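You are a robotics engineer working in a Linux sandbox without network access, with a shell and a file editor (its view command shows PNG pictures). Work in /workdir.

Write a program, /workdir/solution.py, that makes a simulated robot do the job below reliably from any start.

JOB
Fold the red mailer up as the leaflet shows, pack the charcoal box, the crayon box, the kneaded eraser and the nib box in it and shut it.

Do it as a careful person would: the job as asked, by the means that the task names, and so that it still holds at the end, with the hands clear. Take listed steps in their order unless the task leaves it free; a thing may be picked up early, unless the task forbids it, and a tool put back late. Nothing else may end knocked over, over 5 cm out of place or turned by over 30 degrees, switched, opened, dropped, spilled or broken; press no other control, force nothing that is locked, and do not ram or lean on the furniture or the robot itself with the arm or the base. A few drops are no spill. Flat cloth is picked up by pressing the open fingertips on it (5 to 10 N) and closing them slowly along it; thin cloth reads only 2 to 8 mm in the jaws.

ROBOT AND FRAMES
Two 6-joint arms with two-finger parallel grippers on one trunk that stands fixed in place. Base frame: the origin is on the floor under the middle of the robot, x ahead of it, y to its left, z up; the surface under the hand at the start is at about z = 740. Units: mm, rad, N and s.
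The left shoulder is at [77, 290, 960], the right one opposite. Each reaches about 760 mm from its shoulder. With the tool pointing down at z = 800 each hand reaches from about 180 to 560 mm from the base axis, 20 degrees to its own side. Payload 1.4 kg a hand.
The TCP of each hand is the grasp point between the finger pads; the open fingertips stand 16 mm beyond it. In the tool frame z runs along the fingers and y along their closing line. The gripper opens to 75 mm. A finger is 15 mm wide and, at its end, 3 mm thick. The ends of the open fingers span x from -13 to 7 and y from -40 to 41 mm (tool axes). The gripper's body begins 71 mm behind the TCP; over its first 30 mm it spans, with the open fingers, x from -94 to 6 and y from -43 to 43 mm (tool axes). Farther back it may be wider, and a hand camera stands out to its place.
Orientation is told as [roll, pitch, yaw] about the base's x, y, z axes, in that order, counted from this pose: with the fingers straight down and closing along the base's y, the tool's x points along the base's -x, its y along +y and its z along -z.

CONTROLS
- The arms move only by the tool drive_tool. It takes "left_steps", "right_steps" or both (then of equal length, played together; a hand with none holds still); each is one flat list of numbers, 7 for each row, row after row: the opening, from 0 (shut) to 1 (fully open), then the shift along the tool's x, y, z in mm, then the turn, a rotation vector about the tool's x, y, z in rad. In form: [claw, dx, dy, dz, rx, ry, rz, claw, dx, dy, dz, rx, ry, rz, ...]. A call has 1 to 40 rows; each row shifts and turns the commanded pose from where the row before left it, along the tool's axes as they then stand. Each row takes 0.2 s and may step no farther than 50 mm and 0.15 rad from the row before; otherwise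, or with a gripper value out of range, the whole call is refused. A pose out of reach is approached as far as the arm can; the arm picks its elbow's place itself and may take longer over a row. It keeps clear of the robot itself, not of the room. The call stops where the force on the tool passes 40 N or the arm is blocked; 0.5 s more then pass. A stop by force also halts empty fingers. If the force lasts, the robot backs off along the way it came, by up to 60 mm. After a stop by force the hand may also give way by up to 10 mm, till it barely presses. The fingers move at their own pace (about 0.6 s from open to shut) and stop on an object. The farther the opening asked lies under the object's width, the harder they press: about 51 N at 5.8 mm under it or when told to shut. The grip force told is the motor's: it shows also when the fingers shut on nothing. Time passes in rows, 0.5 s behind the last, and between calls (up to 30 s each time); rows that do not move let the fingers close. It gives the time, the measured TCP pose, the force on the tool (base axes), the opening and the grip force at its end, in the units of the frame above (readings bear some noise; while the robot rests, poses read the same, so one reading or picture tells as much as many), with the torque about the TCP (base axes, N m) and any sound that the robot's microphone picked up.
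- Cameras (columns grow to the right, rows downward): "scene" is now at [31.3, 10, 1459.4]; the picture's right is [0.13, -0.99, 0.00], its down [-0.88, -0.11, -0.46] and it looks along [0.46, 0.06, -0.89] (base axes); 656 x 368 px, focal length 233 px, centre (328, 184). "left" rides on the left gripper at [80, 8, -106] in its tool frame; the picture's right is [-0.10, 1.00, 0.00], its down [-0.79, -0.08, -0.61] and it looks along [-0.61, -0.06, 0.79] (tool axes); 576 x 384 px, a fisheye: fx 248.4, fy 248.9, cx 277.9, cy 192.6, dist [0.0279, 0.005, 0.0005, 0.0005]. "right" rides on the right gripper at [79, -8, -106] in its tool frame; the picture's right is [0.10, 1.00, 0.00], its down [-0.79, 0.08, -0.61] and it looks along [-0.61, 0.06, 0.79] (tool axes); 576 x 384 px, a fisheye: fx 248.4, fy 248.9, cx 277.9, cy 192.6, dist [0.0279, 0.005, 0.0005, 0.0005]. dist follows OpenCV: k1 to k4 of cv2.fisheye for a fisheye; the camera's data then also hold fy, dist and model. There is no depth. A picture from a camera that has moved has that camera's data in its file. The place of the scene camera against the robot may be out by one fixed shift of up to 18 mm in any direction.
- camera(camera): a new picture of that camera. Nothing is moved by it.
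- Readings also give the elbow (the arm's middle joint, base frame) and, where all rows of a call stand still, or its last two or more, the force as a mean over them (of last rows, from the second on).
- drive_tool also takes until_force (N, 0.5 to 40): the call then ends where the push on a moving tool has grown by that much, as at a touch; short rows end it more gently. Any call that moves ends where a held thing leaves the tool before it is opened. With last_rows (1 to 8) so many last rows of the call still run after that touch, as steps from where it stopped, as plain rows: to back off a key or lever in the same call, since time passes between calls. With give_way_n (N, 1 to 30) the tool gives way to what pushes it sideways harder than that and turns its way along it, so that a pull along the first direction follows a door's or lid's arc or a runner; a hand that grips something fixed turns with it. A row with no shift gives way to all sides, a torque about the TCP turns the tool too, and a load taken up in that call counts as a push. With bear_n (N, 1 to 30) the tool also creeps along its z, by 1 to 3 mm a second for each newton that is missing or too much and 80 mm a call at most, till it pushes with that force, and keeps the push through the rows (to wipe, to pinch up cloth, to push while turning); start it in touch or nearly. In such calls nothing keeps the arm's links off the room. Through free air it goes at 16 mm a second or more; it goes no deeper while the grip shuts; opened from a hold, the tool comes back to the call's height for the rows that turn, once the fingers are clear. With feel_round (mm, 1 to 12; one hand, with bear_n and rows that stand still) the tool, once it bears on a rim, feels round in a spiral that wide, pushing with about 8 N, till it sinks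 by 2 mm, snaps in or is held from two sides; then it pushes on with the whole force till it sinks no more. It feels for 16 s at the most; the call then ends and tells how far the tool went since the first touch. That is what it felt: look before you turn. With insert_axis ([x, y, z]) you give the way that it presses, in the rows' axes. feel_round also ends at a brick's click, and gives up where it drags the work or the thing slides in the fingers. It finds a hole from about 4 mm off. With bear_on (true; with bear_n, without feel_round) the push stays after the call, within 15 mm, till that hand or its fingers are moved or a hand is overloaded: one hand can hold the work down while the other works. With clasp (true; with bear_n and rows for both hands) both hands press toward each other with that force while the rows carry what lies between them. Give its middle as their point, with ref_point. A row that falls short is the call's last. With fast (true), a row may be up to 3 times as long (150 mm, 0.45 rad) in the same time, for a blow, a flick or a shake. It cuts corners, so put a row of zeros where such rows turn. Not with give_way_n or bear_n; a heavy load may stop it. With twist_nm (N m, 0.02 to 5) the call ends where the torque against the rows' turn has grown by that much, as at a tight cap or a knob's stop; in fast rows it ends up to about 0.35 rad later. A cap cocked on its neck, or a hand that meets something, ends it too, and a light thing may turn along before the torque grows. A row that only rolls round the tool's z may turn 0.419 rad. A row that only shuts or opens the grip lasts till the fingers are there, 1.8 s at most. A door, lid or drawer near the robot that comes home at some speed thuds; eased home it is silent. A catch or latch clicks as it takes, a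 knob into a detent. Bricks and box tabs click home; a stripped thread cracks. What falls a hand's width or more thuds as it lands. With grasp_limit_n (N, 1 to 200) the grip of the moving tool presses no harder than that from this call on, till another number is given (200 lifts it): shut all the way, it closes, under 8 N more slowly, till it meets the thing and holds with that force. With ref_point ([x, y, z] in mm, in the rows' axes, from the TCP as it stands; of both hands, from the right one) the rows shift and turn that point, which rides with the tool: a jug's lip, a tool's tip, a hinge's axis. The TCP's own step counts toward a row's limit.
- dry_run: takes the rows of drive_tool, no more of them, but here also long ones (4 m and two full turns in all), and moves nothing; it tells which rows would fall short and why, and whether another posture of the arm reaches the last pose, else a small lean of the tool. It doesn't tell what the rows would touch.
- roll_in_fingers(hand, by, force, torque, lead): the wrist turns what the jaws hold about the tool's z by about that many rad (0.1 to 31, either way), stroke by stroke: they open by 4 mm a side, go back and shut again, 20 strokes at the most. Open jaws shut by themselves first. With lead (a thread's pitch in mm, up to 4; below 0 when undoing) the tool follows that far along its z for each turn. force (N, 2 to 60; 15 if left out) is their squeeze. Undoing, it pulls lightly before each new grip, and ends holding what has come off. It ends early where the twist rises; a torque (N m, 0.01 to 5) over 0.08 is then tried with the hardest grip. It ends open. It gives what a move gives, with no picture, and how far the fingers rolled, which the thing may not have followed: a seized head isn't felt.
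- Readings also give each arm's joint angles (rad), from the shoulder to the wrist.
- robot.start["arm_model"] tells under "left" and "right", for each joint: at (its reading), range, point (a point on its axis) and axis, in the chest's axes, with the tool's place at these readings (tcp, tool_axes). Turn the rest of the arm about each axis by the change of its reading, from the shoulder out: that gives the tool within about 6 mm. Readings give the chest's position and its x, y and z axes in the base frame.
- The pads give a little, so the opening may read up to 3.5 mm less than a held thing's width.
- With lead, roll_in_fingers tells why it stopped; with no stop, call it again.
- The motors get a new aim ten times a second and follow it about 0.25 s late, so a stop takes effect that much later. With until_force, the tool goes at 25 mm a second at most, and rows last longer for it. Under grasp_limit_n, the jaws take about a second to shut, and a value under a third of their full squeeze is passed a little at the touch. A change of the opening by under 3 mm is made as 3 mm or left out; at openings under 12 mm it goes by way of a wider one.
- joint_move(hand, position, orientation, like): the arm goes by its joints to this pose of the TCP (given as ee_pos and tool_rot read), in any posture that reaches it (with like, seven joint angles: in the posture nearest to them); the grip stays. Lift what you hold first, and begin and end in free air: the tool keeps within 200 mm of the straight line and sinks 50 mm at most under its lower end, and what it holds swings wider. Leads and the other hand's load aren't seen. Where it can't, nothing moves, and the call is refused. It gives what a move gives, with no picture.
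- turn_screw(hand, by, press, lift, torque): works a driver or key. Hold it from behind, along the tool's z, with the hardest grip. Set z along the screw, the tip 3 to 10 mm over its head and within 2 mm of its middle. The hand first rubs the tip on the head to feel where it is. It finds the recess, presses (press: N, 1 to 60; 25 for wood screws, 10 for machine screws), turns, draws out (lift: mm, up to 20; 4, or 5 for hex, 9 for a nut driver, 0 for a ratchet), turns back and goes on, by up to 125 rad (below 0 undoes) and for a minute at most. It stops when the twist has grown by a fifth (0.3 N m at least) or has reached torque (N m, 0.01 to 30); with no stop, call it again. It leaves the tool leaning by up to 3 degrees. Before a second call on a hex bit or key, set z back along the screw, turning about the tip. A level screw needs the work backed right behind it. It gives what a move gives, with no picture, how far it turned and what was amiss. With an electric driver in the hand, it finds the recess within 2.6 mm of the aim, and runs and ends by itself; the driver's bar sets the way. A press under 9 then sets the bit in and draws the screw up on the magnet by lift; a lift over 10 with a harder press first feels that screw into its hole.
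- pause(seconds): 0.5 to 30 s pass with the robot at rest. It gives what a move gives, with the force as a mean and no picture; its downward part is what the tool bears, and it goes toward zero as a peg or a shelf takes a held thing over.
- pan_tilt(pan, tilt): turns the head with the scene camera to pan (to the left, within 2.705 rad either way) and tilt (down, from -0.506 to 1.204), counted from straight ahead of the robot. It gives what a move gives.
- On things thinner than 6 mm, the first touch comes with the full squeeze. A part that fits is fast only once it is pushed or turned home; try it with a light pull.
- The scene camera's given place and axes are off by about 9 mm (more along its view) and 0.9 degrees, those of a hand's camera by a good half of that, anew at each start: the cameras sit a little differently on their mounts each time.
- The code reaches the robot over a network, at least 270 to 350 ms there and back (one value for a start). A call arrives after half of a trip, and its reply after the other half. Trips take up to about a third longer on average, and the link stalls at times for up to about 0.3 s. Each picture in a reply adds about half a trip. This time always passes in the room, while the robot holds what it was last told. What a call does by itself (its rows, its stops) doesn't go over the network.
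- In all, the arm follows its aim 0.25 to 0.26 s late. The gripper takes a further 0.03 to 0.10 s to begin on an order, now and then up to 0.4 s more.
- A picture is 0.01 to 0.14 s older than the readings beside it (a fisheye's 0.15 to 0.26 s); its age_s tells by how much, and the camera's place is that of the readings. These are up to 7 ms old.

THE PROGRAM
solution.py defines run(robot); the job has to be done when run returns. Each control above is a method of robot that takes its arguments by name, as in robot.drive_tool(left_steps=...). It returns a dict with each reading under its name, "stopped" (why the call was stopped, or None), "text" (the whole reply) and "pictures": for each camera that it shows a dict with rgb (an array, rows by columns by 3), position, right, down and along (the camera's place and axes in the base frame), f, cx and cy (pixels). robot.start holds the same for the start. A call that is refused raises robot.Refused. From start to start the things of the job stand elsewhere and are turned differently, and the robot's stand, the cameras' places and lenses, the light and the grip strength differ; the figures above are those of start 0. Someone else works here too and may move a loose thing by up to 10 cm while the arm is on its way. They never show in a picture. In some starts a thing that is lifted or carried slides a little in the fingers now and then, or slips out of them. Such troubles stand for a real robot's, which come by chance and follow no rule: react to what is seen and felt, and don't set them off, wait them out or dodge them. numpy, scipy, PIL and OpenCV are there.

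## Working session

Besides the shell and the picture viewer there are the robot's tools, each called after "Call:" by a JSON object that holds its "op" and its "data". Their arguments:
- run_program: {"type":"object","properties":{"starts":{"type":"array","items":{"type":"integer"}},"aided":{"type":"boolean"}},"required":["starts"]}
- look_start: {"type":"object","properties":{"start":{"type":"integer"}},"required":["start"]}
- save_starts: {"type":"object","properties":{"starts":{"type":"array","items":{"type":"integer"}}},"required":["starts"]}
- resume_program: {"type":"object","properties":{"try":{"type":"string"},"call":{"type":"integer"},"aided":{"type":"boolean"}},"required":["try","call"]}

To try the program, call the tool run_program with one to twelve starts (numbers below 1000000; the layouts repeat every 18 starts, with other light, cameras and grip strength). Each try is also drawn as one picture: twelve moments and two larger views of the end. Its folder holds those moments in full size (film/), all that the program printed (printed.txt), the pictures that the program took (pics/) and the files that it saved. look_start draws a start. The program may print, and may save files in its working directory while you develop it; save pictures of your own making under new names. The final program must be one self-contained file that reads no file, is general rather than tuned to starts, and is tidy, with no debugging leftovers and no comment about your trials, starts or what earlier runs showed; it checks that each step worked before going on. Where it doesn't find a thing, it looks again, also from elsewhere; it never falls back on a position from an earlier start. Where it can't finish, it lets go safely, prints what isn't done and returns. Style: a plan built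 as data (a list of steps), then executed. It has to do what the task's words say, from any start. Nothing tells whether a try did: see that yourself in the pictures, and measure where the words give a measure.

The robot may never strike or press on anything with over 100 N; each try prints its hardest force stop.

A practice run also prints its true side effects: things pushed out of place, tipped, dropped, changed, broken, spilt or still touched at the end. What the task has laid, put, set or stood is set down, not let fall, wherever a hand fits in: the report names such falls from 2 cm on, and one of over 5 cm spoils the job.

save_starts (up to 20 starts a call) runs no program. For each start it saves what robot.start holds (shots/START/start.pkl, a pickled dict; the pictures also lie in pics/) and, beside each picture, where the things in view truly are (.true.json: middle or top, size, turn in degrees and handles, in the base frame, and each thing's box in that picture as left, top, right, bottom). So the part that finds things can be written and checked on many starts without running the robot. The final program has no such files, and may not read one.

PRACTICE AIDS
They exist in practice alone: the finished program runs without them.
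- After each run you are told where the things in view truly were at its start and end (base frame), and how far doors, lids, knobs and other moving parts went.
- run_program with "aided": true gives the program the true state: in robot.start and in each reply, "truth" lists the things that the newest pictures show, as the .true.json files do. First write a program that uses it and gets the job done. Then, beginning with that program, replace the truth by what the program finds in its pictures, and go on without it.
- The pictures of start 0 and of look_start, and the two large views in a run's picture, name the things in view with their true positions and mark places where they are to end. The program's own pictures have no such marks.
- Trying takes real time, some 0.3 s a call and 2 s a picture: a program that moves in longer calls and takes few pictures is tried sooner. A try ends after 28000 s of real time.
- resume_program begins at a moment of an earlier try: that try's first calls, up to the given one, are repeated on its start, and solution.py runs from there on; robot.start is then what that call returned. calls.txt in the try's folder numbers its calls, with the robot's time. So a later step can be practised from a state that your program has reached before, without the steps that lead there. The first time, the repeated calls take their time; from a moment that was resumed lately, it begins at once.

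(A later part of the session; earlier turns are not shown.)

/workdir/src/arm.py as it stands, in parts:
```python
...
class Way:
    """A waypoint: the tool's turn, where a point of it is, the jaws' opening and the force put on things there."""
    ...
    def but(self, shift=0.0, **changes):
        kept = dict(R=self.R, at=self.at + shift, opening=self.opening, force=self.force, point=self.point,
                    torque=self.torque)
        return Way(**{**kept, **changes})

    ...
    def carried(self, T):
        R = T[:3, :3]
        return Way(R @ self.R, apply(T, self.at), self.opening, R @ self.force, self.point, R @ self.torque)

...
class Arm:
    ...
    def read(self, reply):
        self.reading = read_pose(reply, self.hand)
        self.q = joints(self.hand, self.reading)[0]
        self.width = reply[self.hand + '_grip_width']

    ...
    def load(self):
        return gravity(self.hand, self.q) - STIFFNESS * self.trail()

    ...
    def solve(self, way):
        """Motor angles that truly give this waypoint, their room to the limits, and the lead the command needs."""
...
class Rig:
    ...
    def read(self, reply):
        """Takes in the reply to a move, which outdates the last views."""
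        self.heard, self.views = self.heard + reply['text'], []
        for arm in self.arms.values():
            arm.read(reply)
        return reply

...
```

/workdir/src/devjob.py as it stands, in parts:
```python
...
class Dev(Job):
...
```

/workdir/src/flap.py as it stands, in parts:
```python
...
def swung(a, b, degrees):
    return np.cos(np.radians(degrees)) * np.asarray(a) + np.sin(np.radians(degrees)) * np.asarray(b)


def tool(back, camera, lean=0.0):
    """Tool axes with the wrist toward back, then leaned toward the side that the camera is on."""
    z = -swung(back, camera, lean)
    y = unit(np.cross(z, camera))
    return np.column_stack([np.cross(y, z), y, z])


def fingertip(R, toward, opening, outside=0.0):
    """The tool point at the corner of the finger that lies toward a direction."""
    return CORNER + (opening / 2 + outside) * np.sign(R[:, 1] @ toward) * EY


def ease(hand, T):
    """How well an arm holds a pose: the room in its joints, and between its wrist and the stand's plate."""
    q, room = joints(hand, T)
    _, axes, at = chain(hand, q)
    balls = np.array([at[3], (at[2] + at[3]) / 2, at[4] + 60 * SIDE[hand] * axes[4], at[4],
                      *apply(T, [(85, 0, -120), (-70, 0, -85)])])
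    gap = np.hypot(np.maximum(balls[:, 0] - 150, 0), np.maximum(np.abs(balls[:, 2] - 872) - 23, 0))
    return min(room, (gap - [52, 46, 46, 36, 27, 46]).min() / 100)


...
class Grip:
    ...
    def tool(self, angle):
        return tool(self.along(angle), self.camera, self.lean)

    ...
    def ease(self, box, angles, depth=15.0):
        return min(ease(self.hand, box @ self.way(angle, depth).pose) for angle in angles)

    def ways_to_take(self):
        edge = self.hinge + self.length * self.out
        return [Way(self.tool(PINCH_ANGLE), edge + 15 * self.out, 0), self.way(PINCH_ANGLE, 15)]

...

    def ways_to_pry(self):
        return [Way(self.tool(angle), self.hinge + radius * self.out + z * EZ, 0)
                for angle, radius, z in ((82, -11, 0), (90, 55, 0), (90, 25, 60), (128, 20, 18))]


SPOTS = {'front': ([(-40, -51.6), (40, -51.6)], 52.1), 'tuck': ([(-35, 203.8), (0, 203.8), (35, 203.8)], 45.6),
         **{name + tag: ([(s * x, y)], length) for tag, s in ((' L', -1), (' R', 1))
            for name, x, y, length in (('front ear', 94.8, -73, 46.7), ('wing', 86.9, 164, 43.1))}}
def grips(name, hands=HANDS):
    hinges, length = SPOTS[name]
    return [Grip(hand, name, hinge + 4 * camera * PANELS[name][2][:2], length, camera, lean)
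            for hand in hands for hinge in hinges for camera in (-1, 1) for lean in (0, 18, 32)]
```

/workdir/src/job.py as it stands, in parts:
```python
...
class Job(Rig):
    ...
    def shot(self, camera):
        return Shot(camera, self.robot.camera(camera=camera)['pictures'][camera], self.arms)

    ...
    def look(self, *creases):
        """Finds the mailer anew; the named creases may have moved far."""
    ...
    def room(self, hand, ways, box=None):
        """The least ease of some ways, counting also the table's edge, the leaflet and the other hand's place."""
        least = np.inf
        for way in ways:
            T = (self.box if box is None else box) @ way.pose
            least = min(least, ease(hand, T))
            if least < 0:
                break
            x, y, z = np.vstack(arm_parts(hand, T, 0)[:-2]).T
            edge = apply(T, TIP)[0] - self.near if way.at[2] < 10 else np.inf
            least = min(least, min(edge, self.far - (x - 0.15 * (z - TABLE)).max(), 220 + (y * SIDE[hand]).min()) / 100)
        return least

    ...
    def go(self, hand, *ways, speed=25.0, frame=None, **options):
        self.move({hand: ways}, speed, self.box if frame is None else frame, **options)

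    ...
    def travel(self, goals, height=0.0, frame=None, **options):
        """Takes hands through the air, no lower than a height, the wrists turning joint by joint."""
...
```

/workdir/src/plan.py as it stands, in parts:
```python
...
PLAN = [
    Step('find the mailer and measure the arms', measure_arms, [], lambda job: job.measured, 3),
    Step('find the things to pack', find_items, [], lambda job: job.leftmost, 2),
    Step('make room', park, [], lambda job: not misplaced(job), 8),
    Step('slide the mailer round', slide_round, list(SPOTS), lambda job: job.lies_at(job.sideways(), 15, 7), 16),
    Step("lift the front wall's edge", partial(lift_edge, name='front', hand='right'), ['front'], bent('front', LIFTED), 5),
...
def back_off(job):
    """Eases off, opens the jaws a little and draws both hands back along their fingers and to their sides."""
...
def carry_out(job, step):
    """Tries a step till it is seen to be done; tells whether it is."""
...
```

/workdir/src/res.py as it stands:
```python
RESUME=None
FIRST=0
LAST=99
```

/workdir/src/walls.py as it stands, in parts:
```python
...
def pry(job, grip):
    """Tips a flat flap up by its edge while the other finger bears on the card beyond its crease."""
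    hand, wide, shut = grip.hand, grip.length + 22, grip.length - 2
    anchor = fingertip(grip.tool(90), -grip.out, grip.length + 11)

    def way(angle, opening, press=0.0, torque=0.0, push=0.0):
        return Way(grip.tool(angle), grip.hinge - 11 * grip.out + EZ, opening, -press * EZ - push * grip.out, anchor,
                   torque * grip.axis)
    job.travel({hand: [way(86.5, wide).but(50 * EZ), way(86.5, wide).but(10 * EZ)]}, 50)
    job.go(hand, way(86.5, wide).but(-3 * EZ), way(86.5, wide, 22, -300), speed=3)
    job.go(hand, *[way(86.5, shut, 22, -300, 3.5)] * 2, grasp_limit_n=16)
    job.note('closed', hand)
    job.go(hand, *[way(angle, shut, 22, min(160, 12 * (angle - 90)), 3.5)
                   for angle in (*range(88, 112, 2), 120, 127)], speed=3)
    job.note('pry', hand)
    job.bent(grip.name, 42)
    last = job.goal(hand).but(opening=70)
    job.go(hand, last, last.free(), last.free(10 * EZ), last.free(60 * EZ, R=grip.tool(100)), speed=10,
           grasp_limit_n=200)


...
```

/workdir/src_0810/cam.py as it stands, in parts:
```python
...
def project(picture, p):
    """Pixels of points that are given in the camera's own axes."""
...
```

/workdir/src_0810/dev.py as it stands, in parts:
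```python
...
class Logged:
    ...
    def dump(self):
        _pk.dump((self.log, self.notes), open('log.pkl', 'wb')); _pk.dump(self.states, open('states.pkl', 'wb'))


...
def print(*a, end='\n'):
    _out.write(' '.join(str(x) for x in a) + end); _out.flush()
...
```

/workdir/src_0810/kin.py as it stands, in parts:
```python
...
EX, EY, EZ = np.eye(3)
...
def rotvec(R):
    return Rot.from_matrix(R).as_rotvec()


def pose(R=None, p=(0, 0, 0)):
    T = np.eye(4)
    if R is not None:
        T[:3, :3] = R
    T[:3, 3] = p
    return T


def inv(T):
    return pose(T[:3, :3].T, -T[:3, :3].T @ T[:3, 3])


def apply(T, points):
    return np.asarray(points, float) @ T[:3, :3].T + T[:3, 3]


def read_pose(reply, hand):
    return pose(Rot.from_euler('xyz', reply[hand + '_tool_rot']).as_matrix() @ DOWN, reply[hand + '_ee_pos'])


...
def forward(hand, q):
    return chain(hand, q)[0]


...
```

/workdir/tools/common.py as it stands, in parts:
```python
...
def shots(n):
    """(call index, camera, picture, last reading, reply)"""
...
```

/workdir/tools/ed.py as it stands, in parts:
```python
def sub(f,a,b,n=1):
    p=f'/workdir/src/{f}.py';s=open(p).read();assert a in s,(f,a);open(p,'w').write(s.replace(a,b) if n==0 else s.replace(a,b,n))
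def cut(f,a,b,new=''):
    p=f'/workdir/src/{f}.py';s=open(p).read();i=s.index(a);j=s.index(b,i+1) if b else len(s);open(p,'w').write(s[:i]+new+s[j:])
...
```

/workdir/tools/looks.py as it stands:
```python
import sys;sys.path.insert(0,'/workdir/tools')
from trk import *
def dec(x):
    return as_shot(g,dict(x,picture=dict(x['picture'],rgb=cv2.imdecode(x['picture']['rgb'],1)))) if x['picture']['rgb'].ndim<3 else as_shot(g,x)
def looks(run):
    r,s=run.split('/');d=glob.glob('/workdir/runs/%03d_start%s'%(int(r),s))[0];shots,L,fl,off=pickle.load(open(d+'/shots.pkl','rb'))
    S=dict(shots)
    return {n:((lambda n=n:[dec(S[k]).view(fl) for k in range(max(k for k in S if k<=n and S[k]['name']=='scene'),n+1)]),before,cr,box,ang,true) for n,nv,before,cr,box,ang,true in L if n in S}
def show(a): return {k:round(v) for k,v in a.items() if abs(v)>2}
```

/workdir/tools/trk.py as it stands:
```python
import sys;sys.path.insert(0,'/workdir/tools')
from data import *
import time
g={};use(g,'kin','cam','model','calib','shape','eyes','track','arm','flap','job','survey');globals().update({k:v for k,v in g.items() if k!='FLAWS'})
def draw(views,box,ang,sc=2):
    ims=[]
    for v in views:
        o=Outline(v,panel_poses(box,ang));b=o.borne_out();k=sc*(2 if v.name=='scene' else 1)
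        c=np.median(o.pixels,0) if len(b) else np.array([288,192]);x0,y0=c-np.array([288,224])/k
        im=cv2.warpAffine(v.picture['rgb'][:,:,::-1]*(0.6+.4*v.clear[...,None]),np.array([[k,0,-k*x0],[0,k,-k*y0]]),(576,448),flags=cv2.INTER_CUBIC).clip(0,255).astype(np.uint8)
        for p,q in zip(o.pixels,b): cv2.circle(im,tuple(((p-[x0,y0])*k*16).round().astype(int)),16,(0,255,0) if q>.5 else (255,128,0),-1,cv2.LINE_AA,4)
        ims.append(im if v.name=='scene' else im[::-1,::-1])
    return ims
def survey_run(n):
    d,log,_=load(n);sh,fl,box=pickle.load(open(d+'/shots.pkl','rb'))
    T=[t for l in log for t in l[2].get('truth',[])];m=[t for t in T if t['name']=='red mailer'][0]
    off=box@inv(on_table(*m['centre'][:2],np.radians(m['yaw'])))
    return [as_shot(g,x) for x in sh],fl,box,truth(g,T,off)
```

```bash
cd /workdir && cat build.sh; cat > src/exp4.py <<'E'
def run(robot):
    def probe(h,T1,T2,n=30):
        T=read_pose(robot.start,h);rows=[]
        ways=[pose(T1[:3,:3],T1[:3,3]+[60,0,80]),T1]+[pose(T1[:3,:3],T1[:3,3]+(T2[:3,3]-T1[:3,3])*(i+1)/n) for i in range(n)]
        for W in ways:
            d=inv(T)@W;rows+=[0.8,*d[:3,3],*rotvec(d[:3,:3])];T=W
        t=robot.dry_run(**{h+'_steps':[float(v) for v in rows]})['text'];m=re.search(r'rows? (\d+)',t)
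        return (ways[int(m.group(1))-1][:3,3].round().tolist() if m and 'body' in t else None),t[:90]
    for h,x,y,yaw in (('right',336,-253,28),('left',350,68,8),('right',336,-100,0),('right',400,-253,0)):
        for lean in (0,32,42):
            R=tool(EZ,swung(-EX,-EY,yaw),lean)
            print(h,x,y,lean,'down',probe(h,pose(R,(x,y,790)),pose(R,(x,y,640))),'in',probe(h,pose(R,(x+30,y,756)),pose(R,(x-120,y,756)))[0])
E
./build.sh kin.py cam.py model.py calib.py shape.py arm.py flap.py exp4.py; cat > /tmp/a.py <<'E'
import sys;sys.path.insert(0,'/workdir/tools')
from looks import *
for s,n in ((3,129),(13,97),(16,132)):
    h='left' if s==13 else 'right'
    st=pickle.loads(pickle.load(open(f'/workdir/runs/079_start{s}/states.pkl','rb'))[n]);C=st['arms'][h]['command']
    print(C.round(2)[:3],apply(C,(85,0,-120)).round(),ease(h,C))
E
python /tmp/a.py; grep -h -A1 "closed" runs/079_start*/out.txt | grep -v "^--\|TEXT" | cut -c5-100 | sed 's/| true [^]]*]//' | paste - - | head -60; grep -h " 164 " runs/078*/out.txt | cut -c1-170
```

```text
#!/bin/bash
cd /workdir/src; cat "$@" > ../solution.py
[[  -0.84   -0.47    0.26  279.03]
 [  -0.43    0.88    0.21 -268.83]
 [  -0.32    0.07   -0.94  731.26]] [ 177. -331.  817.] 0.1481664075276857
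[[ -0.95  -0.11   0.3  294.67]
 [ -0.06   0.98   0.19 109.76]
 [ -0.32   0.17  -0.93 713.16]] [178.  82. 798.] 0.31155312291417053
[[  -0.64   -0.68    0.35  273.33]
 [  -0.76    0.62   -0.18 -202.96]
 [  -0.09   -0.38   -0.92  730.25]] [ 177. -246.  833.] 0.045833322235601735
 closed r off [-1 -1  3] F [ -5   0 -23] w 57.5   	 pry r off [7 1 1] F [ -4  -2 -21] w 39.8   {'wing R': 42}
 closed r off [0 1 2] F [ -5   0 -22] w 61.1   {'wing R': 34}	 closed l off [ 4 -4  0] F [ -1  -4 -20] w 59.8   
 pry l off [  4 -11  -4] F [  0  -2 -21] w 43.4   	 closed l off [ 2 -5  0] F [ -1  -4 -20] w 60.6   
 pry l off [  3 -13  -2] F [  1  -1 -22] w 43.7   	 closed l off [ 2 -6  0] F [ -1  -4 -19] w 62.4   
 pry l off [  2 -14  -2] F [  2  -1 -22] w 44.7   	 closed l off [ 2 -5  0] F [ -1  -4 -20] w 60.3   
 pry l off [  3 -11  -3] F [  1  -1 -22] w 44.2   	 closed l off [ 2 -4  0] F [ -1  -4 -20] w 59.8   
 pry l off [  2 -10  -4] F [  1  -2 -22] w 44.2   	 closed l off [ 2 -3  0] F [ -1  -4 -20] w 59.8   
 pry l off [  1 -10  -5] F [  1  -2 -21] w 42.6   	 closed l off [ 4 -4  0] F [ -1  -4 -19] w 59.3   
 pry l off [ 3 -9 -5] F [  0  -2 -20] w 41.6   	 closed l off [ 2 -4  0] F [ -1  -4 -20] w 61.1   
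 pry l off [ 2  2 -5] F [ -1  -5 -19] w 43.4   {'tuck': 43}	 closed r off [-2  0  1] F [  0   5 -22] w 65.8   
 pry r off [-2 -2  0] F [  0   3 -21] w 52.0   {'front': 16}	 closed l off [ 0 -1  1] F [  5   0 -22] w 62.8   
 pry l off [-7 -3 -1] F [  4  -1 -20] w 45.3   {'front ear L': 44}	 closed r off [-3 -1  2] F [ -5   1 -24] w 59.6   
 pry r off [ 7 -3 -2] F [ -3   0 -21] w 40.5   {'wing R': 43}	 closed r off [6 0 1] F [ -6  -1 -23] w 58.5   
 pry r off [ 8  1 -2] F [ -5   1 -20] w 45.2   {'front ear R': 42}	 closed r off [ 4 -1  1] F [  5   1 -21] w 64.2   {'front ear R': 36}
 pry r off [-1 -2 -2] F [  4   1 -21] w 43.7   {'front ear L': 41}	 closed r off [-1  0 -1] F [  0   5 -21] w 63.7   
 pry r off [-1 -4 -3] F [ -1   4 -20] w 51.0   {'front': 41}	 closed l off [0 0 3] F [  1  -5 -24] w 61.4   
 pry l off [-4  8  0] F [  0  -3 -22] w 43.4   {'tuck': 42}	 closed r off [1 0 1] F [  5   0 -22] w 59.6   
 pry r off [-4 -2 -2] F [  4   1 -20] w 45.2   {'front ear L': 42}	 closed r off [1 0 1] F [ -1   5 -20] w 66.0   
 pry r off [ 1  5 -2] F [  0   2 -22] w 50.8   {'front': 3}	 closed r off [1 0 1] F [  0   5 -20] w 66.0   
 pry r off [ 2 -4 -1] F [ -2   5 -18] w 51.0   {'front': 42}	 closed l off [ 0 -1  1] F [  0  -5 -23] w 57.2   
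 pry l off [ 0  8 -2] F [ -1  -4 -20] w 44.6   {'tuck': 42}	 closed r off [-4  1  2] F [ -4  -1 -21] w 59.0   
 pry r off [ 2  3 -2] F [ -4  -1 -20] w 44.5   {'front ear R': 41}	 closed l off [ 2 -2  2] F [  0  -5 -21] w 58.2   
 pry l off [ 2 -5 -2] F [  0  -2 -21] w 43.7   	 closed l off [ 0 -2  1] F [  0  -5 -21] w 58.5   
 pry l off [ 1  4 -3] F [ -1  -4 -20] w 42.4   {'tuck': 42}	 closed r off [ 0  2 -1] F [  0   5 -21] w 64.5   
 pry r off [ 0  6 -3] F [  0   2 -21] w 49.9   	 closed r off [-2  1 -1] F [  0   5 -21] w 62.4   
 pry r off [-1  2 -2] F [  0   3 -21] w 51.5   	 closed r off [1 1 0] F [  0   5 -21] w 62.7   
 pry r off [ 1 -3 -3] F [ -1   4 -20] w 50.7   {'front': 42}	
 193 164 l off [ 1  4 13] F [  1 -10 -23] w 0.0 | true [ 1 -1  0]  {'tuck': -3, 'lid': -26, 'back ear R': -64, 'back': 156, 'back ear L': -64}
 164 164 l off [ 0  8 12] F [  1  -8 -20] w 0.0 | true [2 2 1]  {'back ear R': -28, 'lid': -13, 'tuck': -3, 'back ear L': -28, 'back': 146}
 164 pushed l off [-3 -5  0] F [ 0  0 -4] w 0.0 | true [ -9 -13 -10]  
```

Call:
{"op": "run_program", "data": {"starts": [3], "aided": true}}

```text
start 3: the program ran to its end; ended at 9 s after 24 calls; force stops 0; side effects: none; picture: runs/080_start3/film.png
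truly, at the start (base frame, mm): red mailer middle [354.0, -79.0, 741.0], turned -129.0 degrees; charcoal box middle [334.0, 308.0, 748.0], turned 150.0 degrees; red mailer inside top [358.0, -82.0, 743.0], turned -129.0 degrees; crayon box middle [348.0, -361.0, 748.0], turned 146.0 degrees; kneaded eraser middle [543.0, 112.0, 748.0], turned -139.0 degrees; nib box middle [482.0, -359.0, 748.0], turned 24.0 degrees; red mailer right back ear middle [341.0, -219.0, 741.0], turned to 0.0 degrees (shut 90.0, open 0.0); red mailer right wall top middle [258.0, -200.0, 741.0], turned to -0.0 degrees (shut 90.0, open 0.0); red mailer right outer wall middle [277.0, -177.0, 741.0], turned to -0.0 degrees (shut 90.0, open 0.0); red mailer right inner wall middle [240.0, -223.0, 741.0], turned to -0.0 degrees (shut 90.0, open 0.0); red mailer right lid wing middle [410.0, -259.0, 741.0], turned to 0.0 degrees (shut 90.0, open 0.0); red mailer right front ear middle [221.0, -123.0, 741.0], turned to -0.0 degrees (shut 90.0, open 0.0); red mailer back wall middle [416.0, -128.0, 741.0], turned to -0.0 degrees (shut 90.0, open 0.0); red mailer lid middle [475.0, -175.0, 741.0], turned to -0.0 degrees (shut 90.0, open 0.0); red mailer front wall middle [294.0, -31.0, 741.0], turned to 0.0 degrees (shut 90.0, open 0.0); red mailer left front ear middle [368.0, 60.0, 741.0], turned to -0.0 degrees (shut 90.0, open 0.0)
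truly, at the end (base frame, mm): red mailer middle [354.0, -79.0, 741.0], turned -129.0 degrees; charcoal box middle [334.0, 308.0, 748.0], turned 150.0 degrees; red mailer inside top [358.0, -82.0, 743.0], turned -129.0 degrees; crayon box middle [348.0, -361.0, 748.0], turned 146.0 degrees; kneaded eraser middle [543.0, 112.0, 748.0], turned -139.0 degrees; nib box middle [482.0, -359.0, 748.0], turned 24.0 degrees; red mailer right back ear middle [341.0, -219.0, 741.0], turned to 0.0 degrees (shut 90.0, open 0.0); red mailer right wall top middle [258.0, -200.0, 741.0], turned to -0.0 degrees (shut 90.0, open 0.0); red mailer right outer wall middle [277.0, -177.0, 741.0], turned to -0.0 degrees (shut 90.0, open 0.0); red mailer right inner wall middle [240.0, -223.0, 741.0], turned to -0.0 degrees (shut 90.0, open 0.0); red mailer right lid wing middle [410.0, -259.0, 741.0], turned to 0.0 degrees (shut 90.0, open 0.0); red mailer right front ear middle [221.0, -123.0, 741.0], turned to -0.0 degrees (shut 90.0, open 0.0); red mailer back wall middle [416.0, -128.0, 741.0], turned to -0.0 degrees (shut 90.0, open 0.0); red mailer lid middle [475.0, -175.0, 741.0], turned to -0.0 degrees (shut 90.0, open 0.0); red mailer front wall middle [294.0, -31.0, 741.0], turned to 0.0 degrees (shut 90.0, open 0.0); red mailer left front ear middle [368.0, 60.0, 741.0], turned to -0.0 degrees (shut 90.0, open 0.0)
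truly, parts that move: red mailer right back ear turns from 90 (shut) to 0 (open) degrees: 0 at the start, 0 to 0 on the way, 0 at the end; red mailer right wall top turns from 90 (shut) to 0 (open) degrees: -0 at the start, -0 to -0 on the way, -0 at the end; red mailer right outer wall turns from 90 (shut) to 0 (open) degrees: -0 at the start, -0 to -0 on the way, -0 at the end; red mailer right inner wall turns from 90 (shut) to 0 (open) degrees: -0 at the start, -0 to -0 on the way, -0 at the end; red mailer right lid wing turns from 90 (shut) to 0 (open) degrees: 0 at the start, 0 to 0 on the way, 0 at the end; red mailer right front ear turns from 90 (shut) to 0 (open) degrees: -0 at the start, -0 to -0 on the way, -0 at the end; red mailer back wall turns from 90 (shut) to 0 (open) degrees: -0 at the start, -0 to -0 on the way, -0 at the end; red mailer lid turns from 90 (shut) to 0 (open) degrees: -0 at the start, -0 to -0 on the way, -0 at the end
right 336 -253 0 down (None, 'every row is in reach') in None
right 336 -253 32 down (None, 'every row is in reach') in [291.0, -253.0, 756.0]
right 336 -253 42 down (None, 'every row is in reach') in [296.0, -253.0, 756.0]
left 350 68 0 down (None, 'every row is in reach') in None
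left 350 68 32 down (None, 'every row is in reach') in [310.0, 68.0, 756.0]
left 350 68 42 down (None, 'every row is in reach') in [315.0, 68.0, 756.0]
right 336 -100 0 down (None, 'every row is in reach') in None
right 336 -100 32 down (None, 'every row is in reach') in [311.0, -100.0, 756.0]
right 336 -100 42 down (None, 'every row is in reach') in [311.0, -100.0, 756.0]
right 400 -253 0 down (None, 'every row is in reach') in None
right 400 -253 32 down (None, 'every row is in reach') in [310.0, -253.0, 756.0]
right 400 -253 42 down (None, 'every row is in reach') in [315.0, -253.0, 756.0]
```

```bash
cd /workdir && cat runs/080*/printed.txt
```

```text
right 336 -253 0 down (None, 'every row is in reach') in None
right 336 -253 32 down (None, 'every row is in reach') in [291.0, -253.0, 756.0]
right 336 -253 42 down (None, 'every row is in reach') in [296.0, -253.0, 756.0]
left 350 68 0 down (None, 'every row is in reach') in None
left 350 68 32 down (None, 'every row is in reach') in [310.0, 68.0, 756.0]
left 350 68 42 down (None, 'every row is in reach') in [315.0, 68.0, 756.0]
right 336 -100 0 down (None, 'every row is in reach') in None
right 336 -100 32 down (None, 'every row is in reach') in [311.0, -100.0, 756.0]
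right 336 -100 42 down (None, 'every row is in reach') in [311.0, -100.0, 756.0]
right 400 -253 0 down (None, 'every row is in reach') in None
right 400 -253 32 down (None, 'every row is in reach') in [310.0, -253.0, 756.0]
right 400 -253 42 down (None, 'every row is in reach') in [315.0, -253.0, 756.0]
```

```bash
cd /workdir && cat tools/pic.py; grep "closed" runs/079_start16/out.txt | cut -c1-20 | tr '\n' ' '; ls runs/079_start16/pics | head -3; cat > /tmp/a.py <<'E'
import sys;sys.path.insert(0,'/workdir/tools')
from looks import *
S=dict(pickle.load(open('/workdir/runs/079_start16/shots.pkl','rb'))[0])
ims=[]
for n in (155,166,177,232,108,254):
    im=cv2.imdecode(S[n]['picture']['rgb'],1)[:,:,::-1];ims.append(cv2.resize(im[150:215,195:365],None,fx=5,fy=5,interpolation=cv2.INTER_CUBIC))
cv2.imwrite('/workdir/pics/t.png',(255*(np.vstack([np.hstack(ims[i:i+2]) for i in (0,2,4)])/255)**.6).astype(np.uint8))
E
python /tmp/a.py
```

```text
# pic.py run/start cols scale calls...   (call numbers or a:b ranges; optional cams=..)
import sys;sys.path.insert(0,'/workdir/tools')
from common import *
sh=pickle.load(open(rd(sys.argv[1])+'/shots.pkl','rb'))[0];ims=[]
cams=[a for a in sys.argv[4:] if a[0].isalpha()]
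for a in sys.argv[4:]:
    if a[0].isalpha(): continue
    if '/' in a: sh=pickle.load(open(rd(a)+'/shots.pkl','rb'))[0];continue
    lo,hi=map(int,a.split(':')) if ':' in a else (int(a),int(a))
    for n,s in sh:
        if lo<=n<=hi and (not cams or s['name'] in cams):
            im=cv2.imdecode(s['picture']['rgb'],1)[:,:,::-1]
            im=cv2.resize(im[96:264,202:454],(576,384),interpolation=cv2.INTER_CUBIC) if s['name']=='scene' else im[::-1,::-1].copy()
            cv2.putText(im,'%d %s'%(n,s['name']),(4,20),0,0.7,(0,255,255),2);ims.append(im)
mont(ims,int(sys.argv[2]),sc=float(sys.argv[3]));print(len(ims))
 108 closed r off [-  130 closed r off [0  155 closed l off [   166 closed l off [   177 closed l off [   188 closed l off [   199 closed l off [   210 closed l off [   221 closed l off [   232 closed l off [   254 closed r off [- 000_left.json
000_left.png
000_right.jsonTraceback (most recent call last):
  File "/tmp/a.py", line 6, in <module>
    im=cv2.imdecode(S[n]['picture']['rgb'],1)[:,:,::-1];ims.append(cv2.resize(im[150:215,195:365],None,fx=5,fy=5,interpolation=cv2.INTER_CUBIC))
                    ~^^^
KeyError: 155
```

View /workdir/pics/t.png

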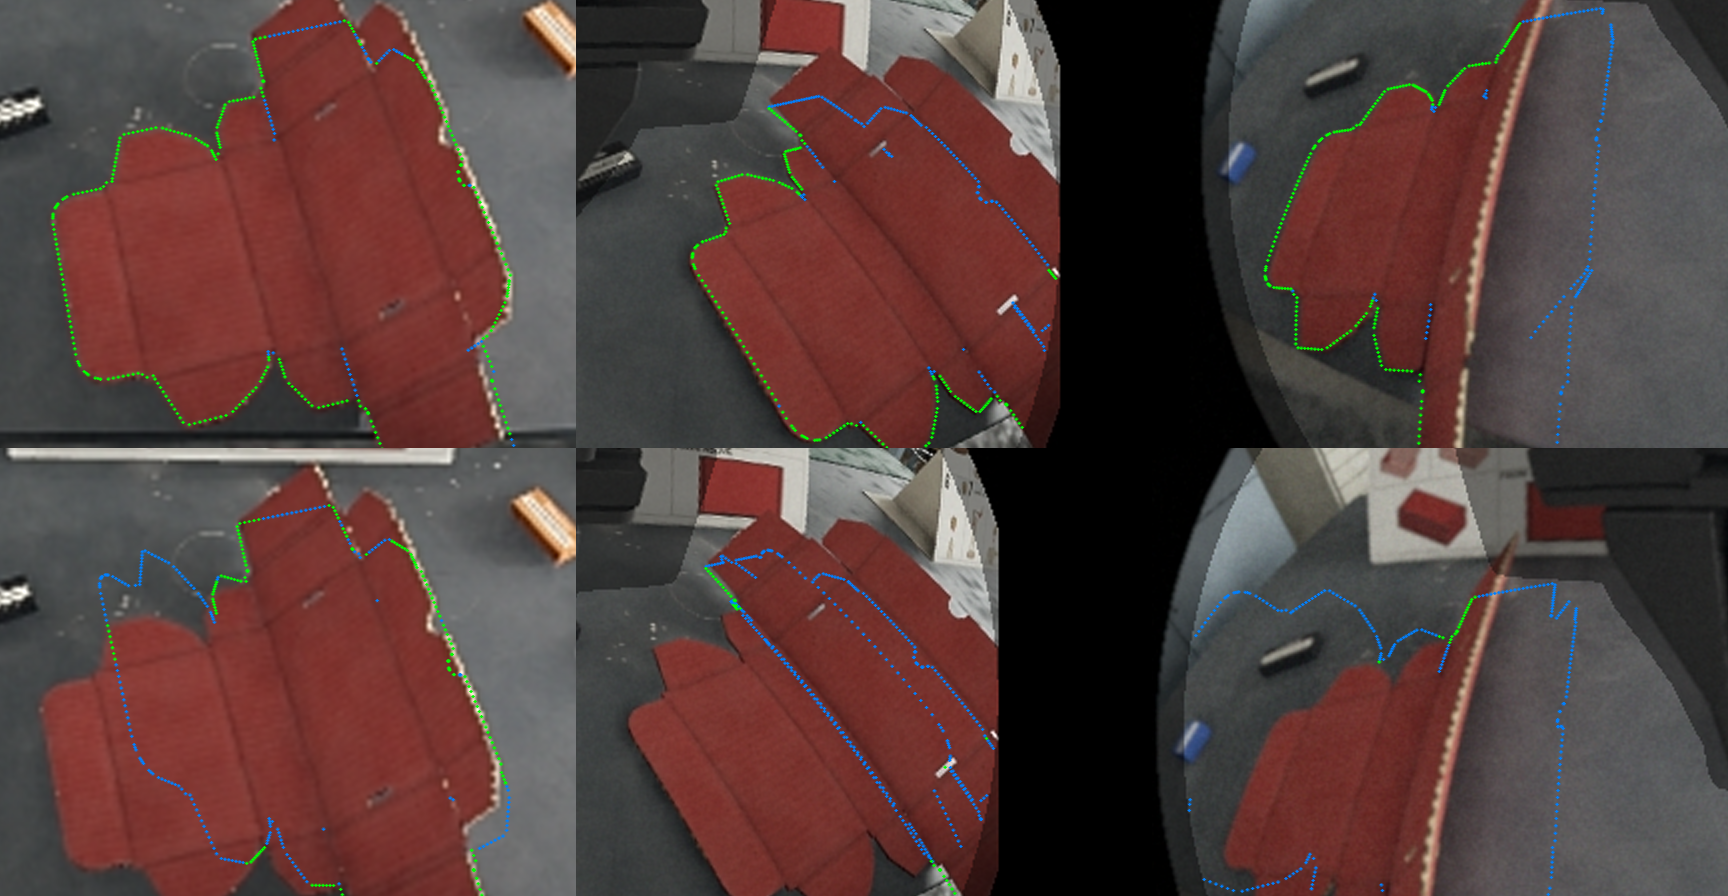

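```bash
cd /workdir && cat > /tmp/a.py <<'E'
import sys;sys.path.insert(0,'/workdir/tools')
from looks import *
S=dict(pickle.load(open('/workdir/runs/079_start16/shots.pkl','rb'))[0])
ims=[]
for n in (155,177,232,254):
    s=S[n+1];u,v=project(s['picture'],apply(inv(s['mount']),np.array([[6,0,16.]])))[0].round().astype(int)
    im=cv2.imdecode(s['picture']['rgb'],1)[:,:,::-1];ims.append(cv2.resize(im[v-22:v+22,u-85:u+85][::-1,::-1],None,fx=4,fy=4,interpolation=cv2.INTER_CUBIC))
cv2.imwrite('/workdir/pics/t.png',(255*(np.vstack([np.hstack(ims[i:i+2]) for i in (0,2)])/255)**.6).astype(np.uint8))
E
rm pics/t.png; python /tmp/a.py
```

```text
(no output)
```

View /workdir/pics/t.png

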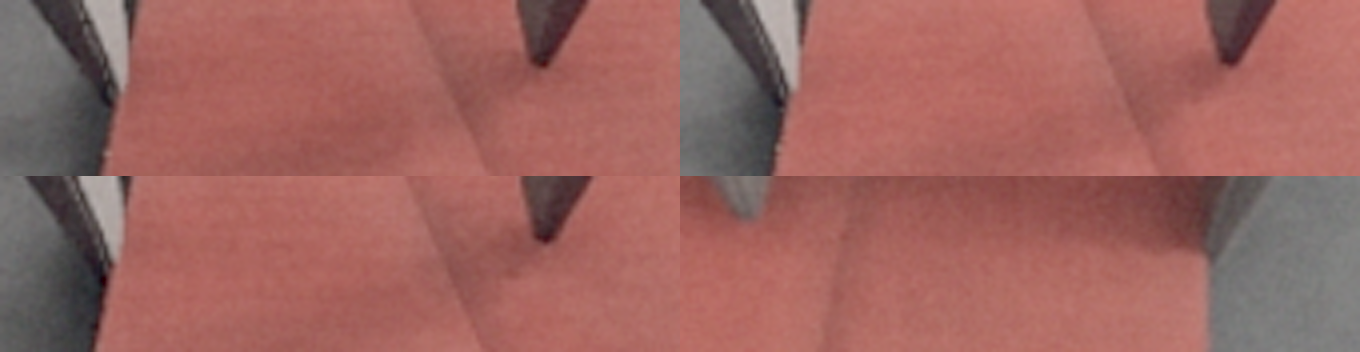

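```bash
cd /workdir && python - <<'E'
import sys;sys.path.insert(0,'tools')
from ed import *
sub('flap','''    gap = np.hypot(np.maximum(balls[:, 0] - 150, 0), np.maximum(np.abs(balls[:, 2] - 872) - 23, 0))''','''    gap = np.hypot(np.maximum(balls[:, 0] - 150, 0), np.maximum(balls[:, 2] - 895, 0))''')
cut('flap','    def ways_to_pry','\n\nSPOTS','''    def prying(self, angle, opening, press=0.0, torque=0.0, push=0.0):
        """The jaws span the flap, with one finger on the card just beyond its crease."""
        return Way(self.tool(angle), self.hinge - 11 * self.out + EZ, opening, -press * EZ - push * self.out,
                   fingertip(self.tool(90), -self.out, self.length + 11), torque * self.axis)

    def ways_to_pry(self):
        return [self.prying(86, 0, 22, -300, 3.5), self.prying(127, 0, 22, 160, 3.5), self.prying(127, 0),
                self.prying(86, 0).but(55 * EZ), Way(self.tool(90), self.hinge + 55 * self.out, 0)]
''')
sub('job','''        least = np.inf
        for way in ways:
            T = (self.box if box is None else box) @ way.pose
            least = min(least, ease(hand, T))
            if least < 0:
                break
''','''        least, box = np.inf, self.box if box is None else box
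        for way in ways:
            T = box @ way.pose
            least = min(least, ease(hand, T))
            if least < 0:
                break
            if way.force.any():
                q, _, lead = self.arms[hand].solve(way.carried(box))
                least = min(least, ease(hand, forward(hand, q + lead)) - 0.05)
''')
cut('walls','    anchor = fingertip(grip.tool(90)','    job.travel({hand: [way(86.5')
sub('walls','hand, wide, shut = grip.hand, grip.length + 22','hand, way, wide, shut = grip.hand, grip.prying, grip.length + 22')
E
cat > src/exp4.py <<'E'
def run(robot):
    robot=Logged(robot);job=Dev(robot);job.tell=lambda *a:None
    rng=np.random.default_rng(int(robot.start['left_ee_pos'][0]*10))
    for st in PLAN[:1]: carry_out(job,st)
    G=[g for n in SPOTS for g in grips(n) if job.room(g.hand,g.ways_to_pry()+g.ways_to_take())>0.12]
    for k in range(6):
      g=G[rng.integers(len(G))];h,way,wide,shut=g.hand,g.prying,g.length+22,g.length-2
      for i in range(7):
        P=dict(sq=rng.choice([9,16,26]),press=rng.choice([14,22]),tq=rng.choice([-120,-300,-480]),ramp=rng.choice([0,1]),push=rng.choice([1,3.5,6.5]),wait=rng.choice([2,7]))
        try:
            job.travel({h:[way(86.5,wide).but(20*EZ),way(86.5,wide).but(10*EZ)]},20 if i else 50)
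            job.go(h,way(86.5,wide).but(-3*EZ),way(86.5,wide,P['press'],P['tq']),speed=3)
            job.go(h,*[way(86.5,shut,P['press'],P['tq'],P['push'])]*P['wait'],grasp_limit_n=float(P['sq']))
            w=job.arms[h].width;gf=robot.log[-1][2][h+'_grasp_force']
            job.go(h,*[way(86.5+t,shut,P['press'],P['tq']*(1-t),P['push']) for t in np.linspace(0,1,9*P['ramp'])],*[way(a,shut,P['press'],min(160,12*(a-90)),P['push']) for a in range(88,98,2-P['ramp'])],speed=3)
            w2=job.arms[h].width;job.fresh=set();job.shot(h)
            if g.name not in job.fresh: job.shot('scene')
            print('X',dict({k:float(v) for k,v in P.items()},h=h,name=g.name,lean=g.lean,k=k,w=round(w-g.length,1),w2=round(w2-g.length,1),gf=gf,ang=job.ang[g.name] if g.name in job.fresh else None))
            job.go(h,way(90,shut,8),*[way(90,wide,2)]*2,way(90,wide).but(12*EZ),speed=8,grasp_limit_n=200)
            job.shot(h);job.box=job.off@job.true
        except Trouble as t: print(t);back_off(job)
      job.look()
    robot.dump()
E
python tools/res.py; ./build.sh kin.py cam.py model.py calib.py shape.py eyes.py track.py spot.py arm.py flap.py job.py survey.py walls.py sides.py lid.py items.py plan.py dev.py res.py devjob.py exp4.py; python -c "import ast;ast.parse(open('solution.py').read())"; sed -n 1,22p src/walls.py
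```

```text
LIFTED = 9.0


def pry(job, grip):
    """Tips a flat flap up by its edge while the other finger bears on the card beyond its crease."""
    hand, way, wide, shut = grip.hand, grip.prying, grip.length + 22, grip.length - 2
    job.travel({hand: [way(86.5, wide).but(50 * EZ), way(86.5, wide).but(10 * EZ)]}, 50)
    job.go(hand, way(86.5, wide).but(-3 * EZ), way(86.5, wide, 22, -300), speed=3)
    job.go(hand, *[way(86.5, shut, 22, -300, 3.5)] * 2, grasp_limit_n=16)
    job.note('closed', hand)
    job.go(hand, *[way(angle, shut, 22, min(160, 12 * (angle - 90)), 3.5)
                   for angle in (*range(88, 112, 2), 120, 127)], speed=3)
    job.note('pry', hand)
    job.bent(grip.name, 42)
    last = job.goal(hand).but(opening=70)
    job.go(hand, last, last.free(), last.free(10 * EZ), last.free(60 * EZ, R=grip.tool(100)), speed=10,
           grasp_limit_n=200)


def take(job, grip):
    """Slips one finger under a flap that stands a little off the table and pinches it; tells how deep."""
    hand, R = grip.hand, grip.tool(PINCH_ANGLE)
```

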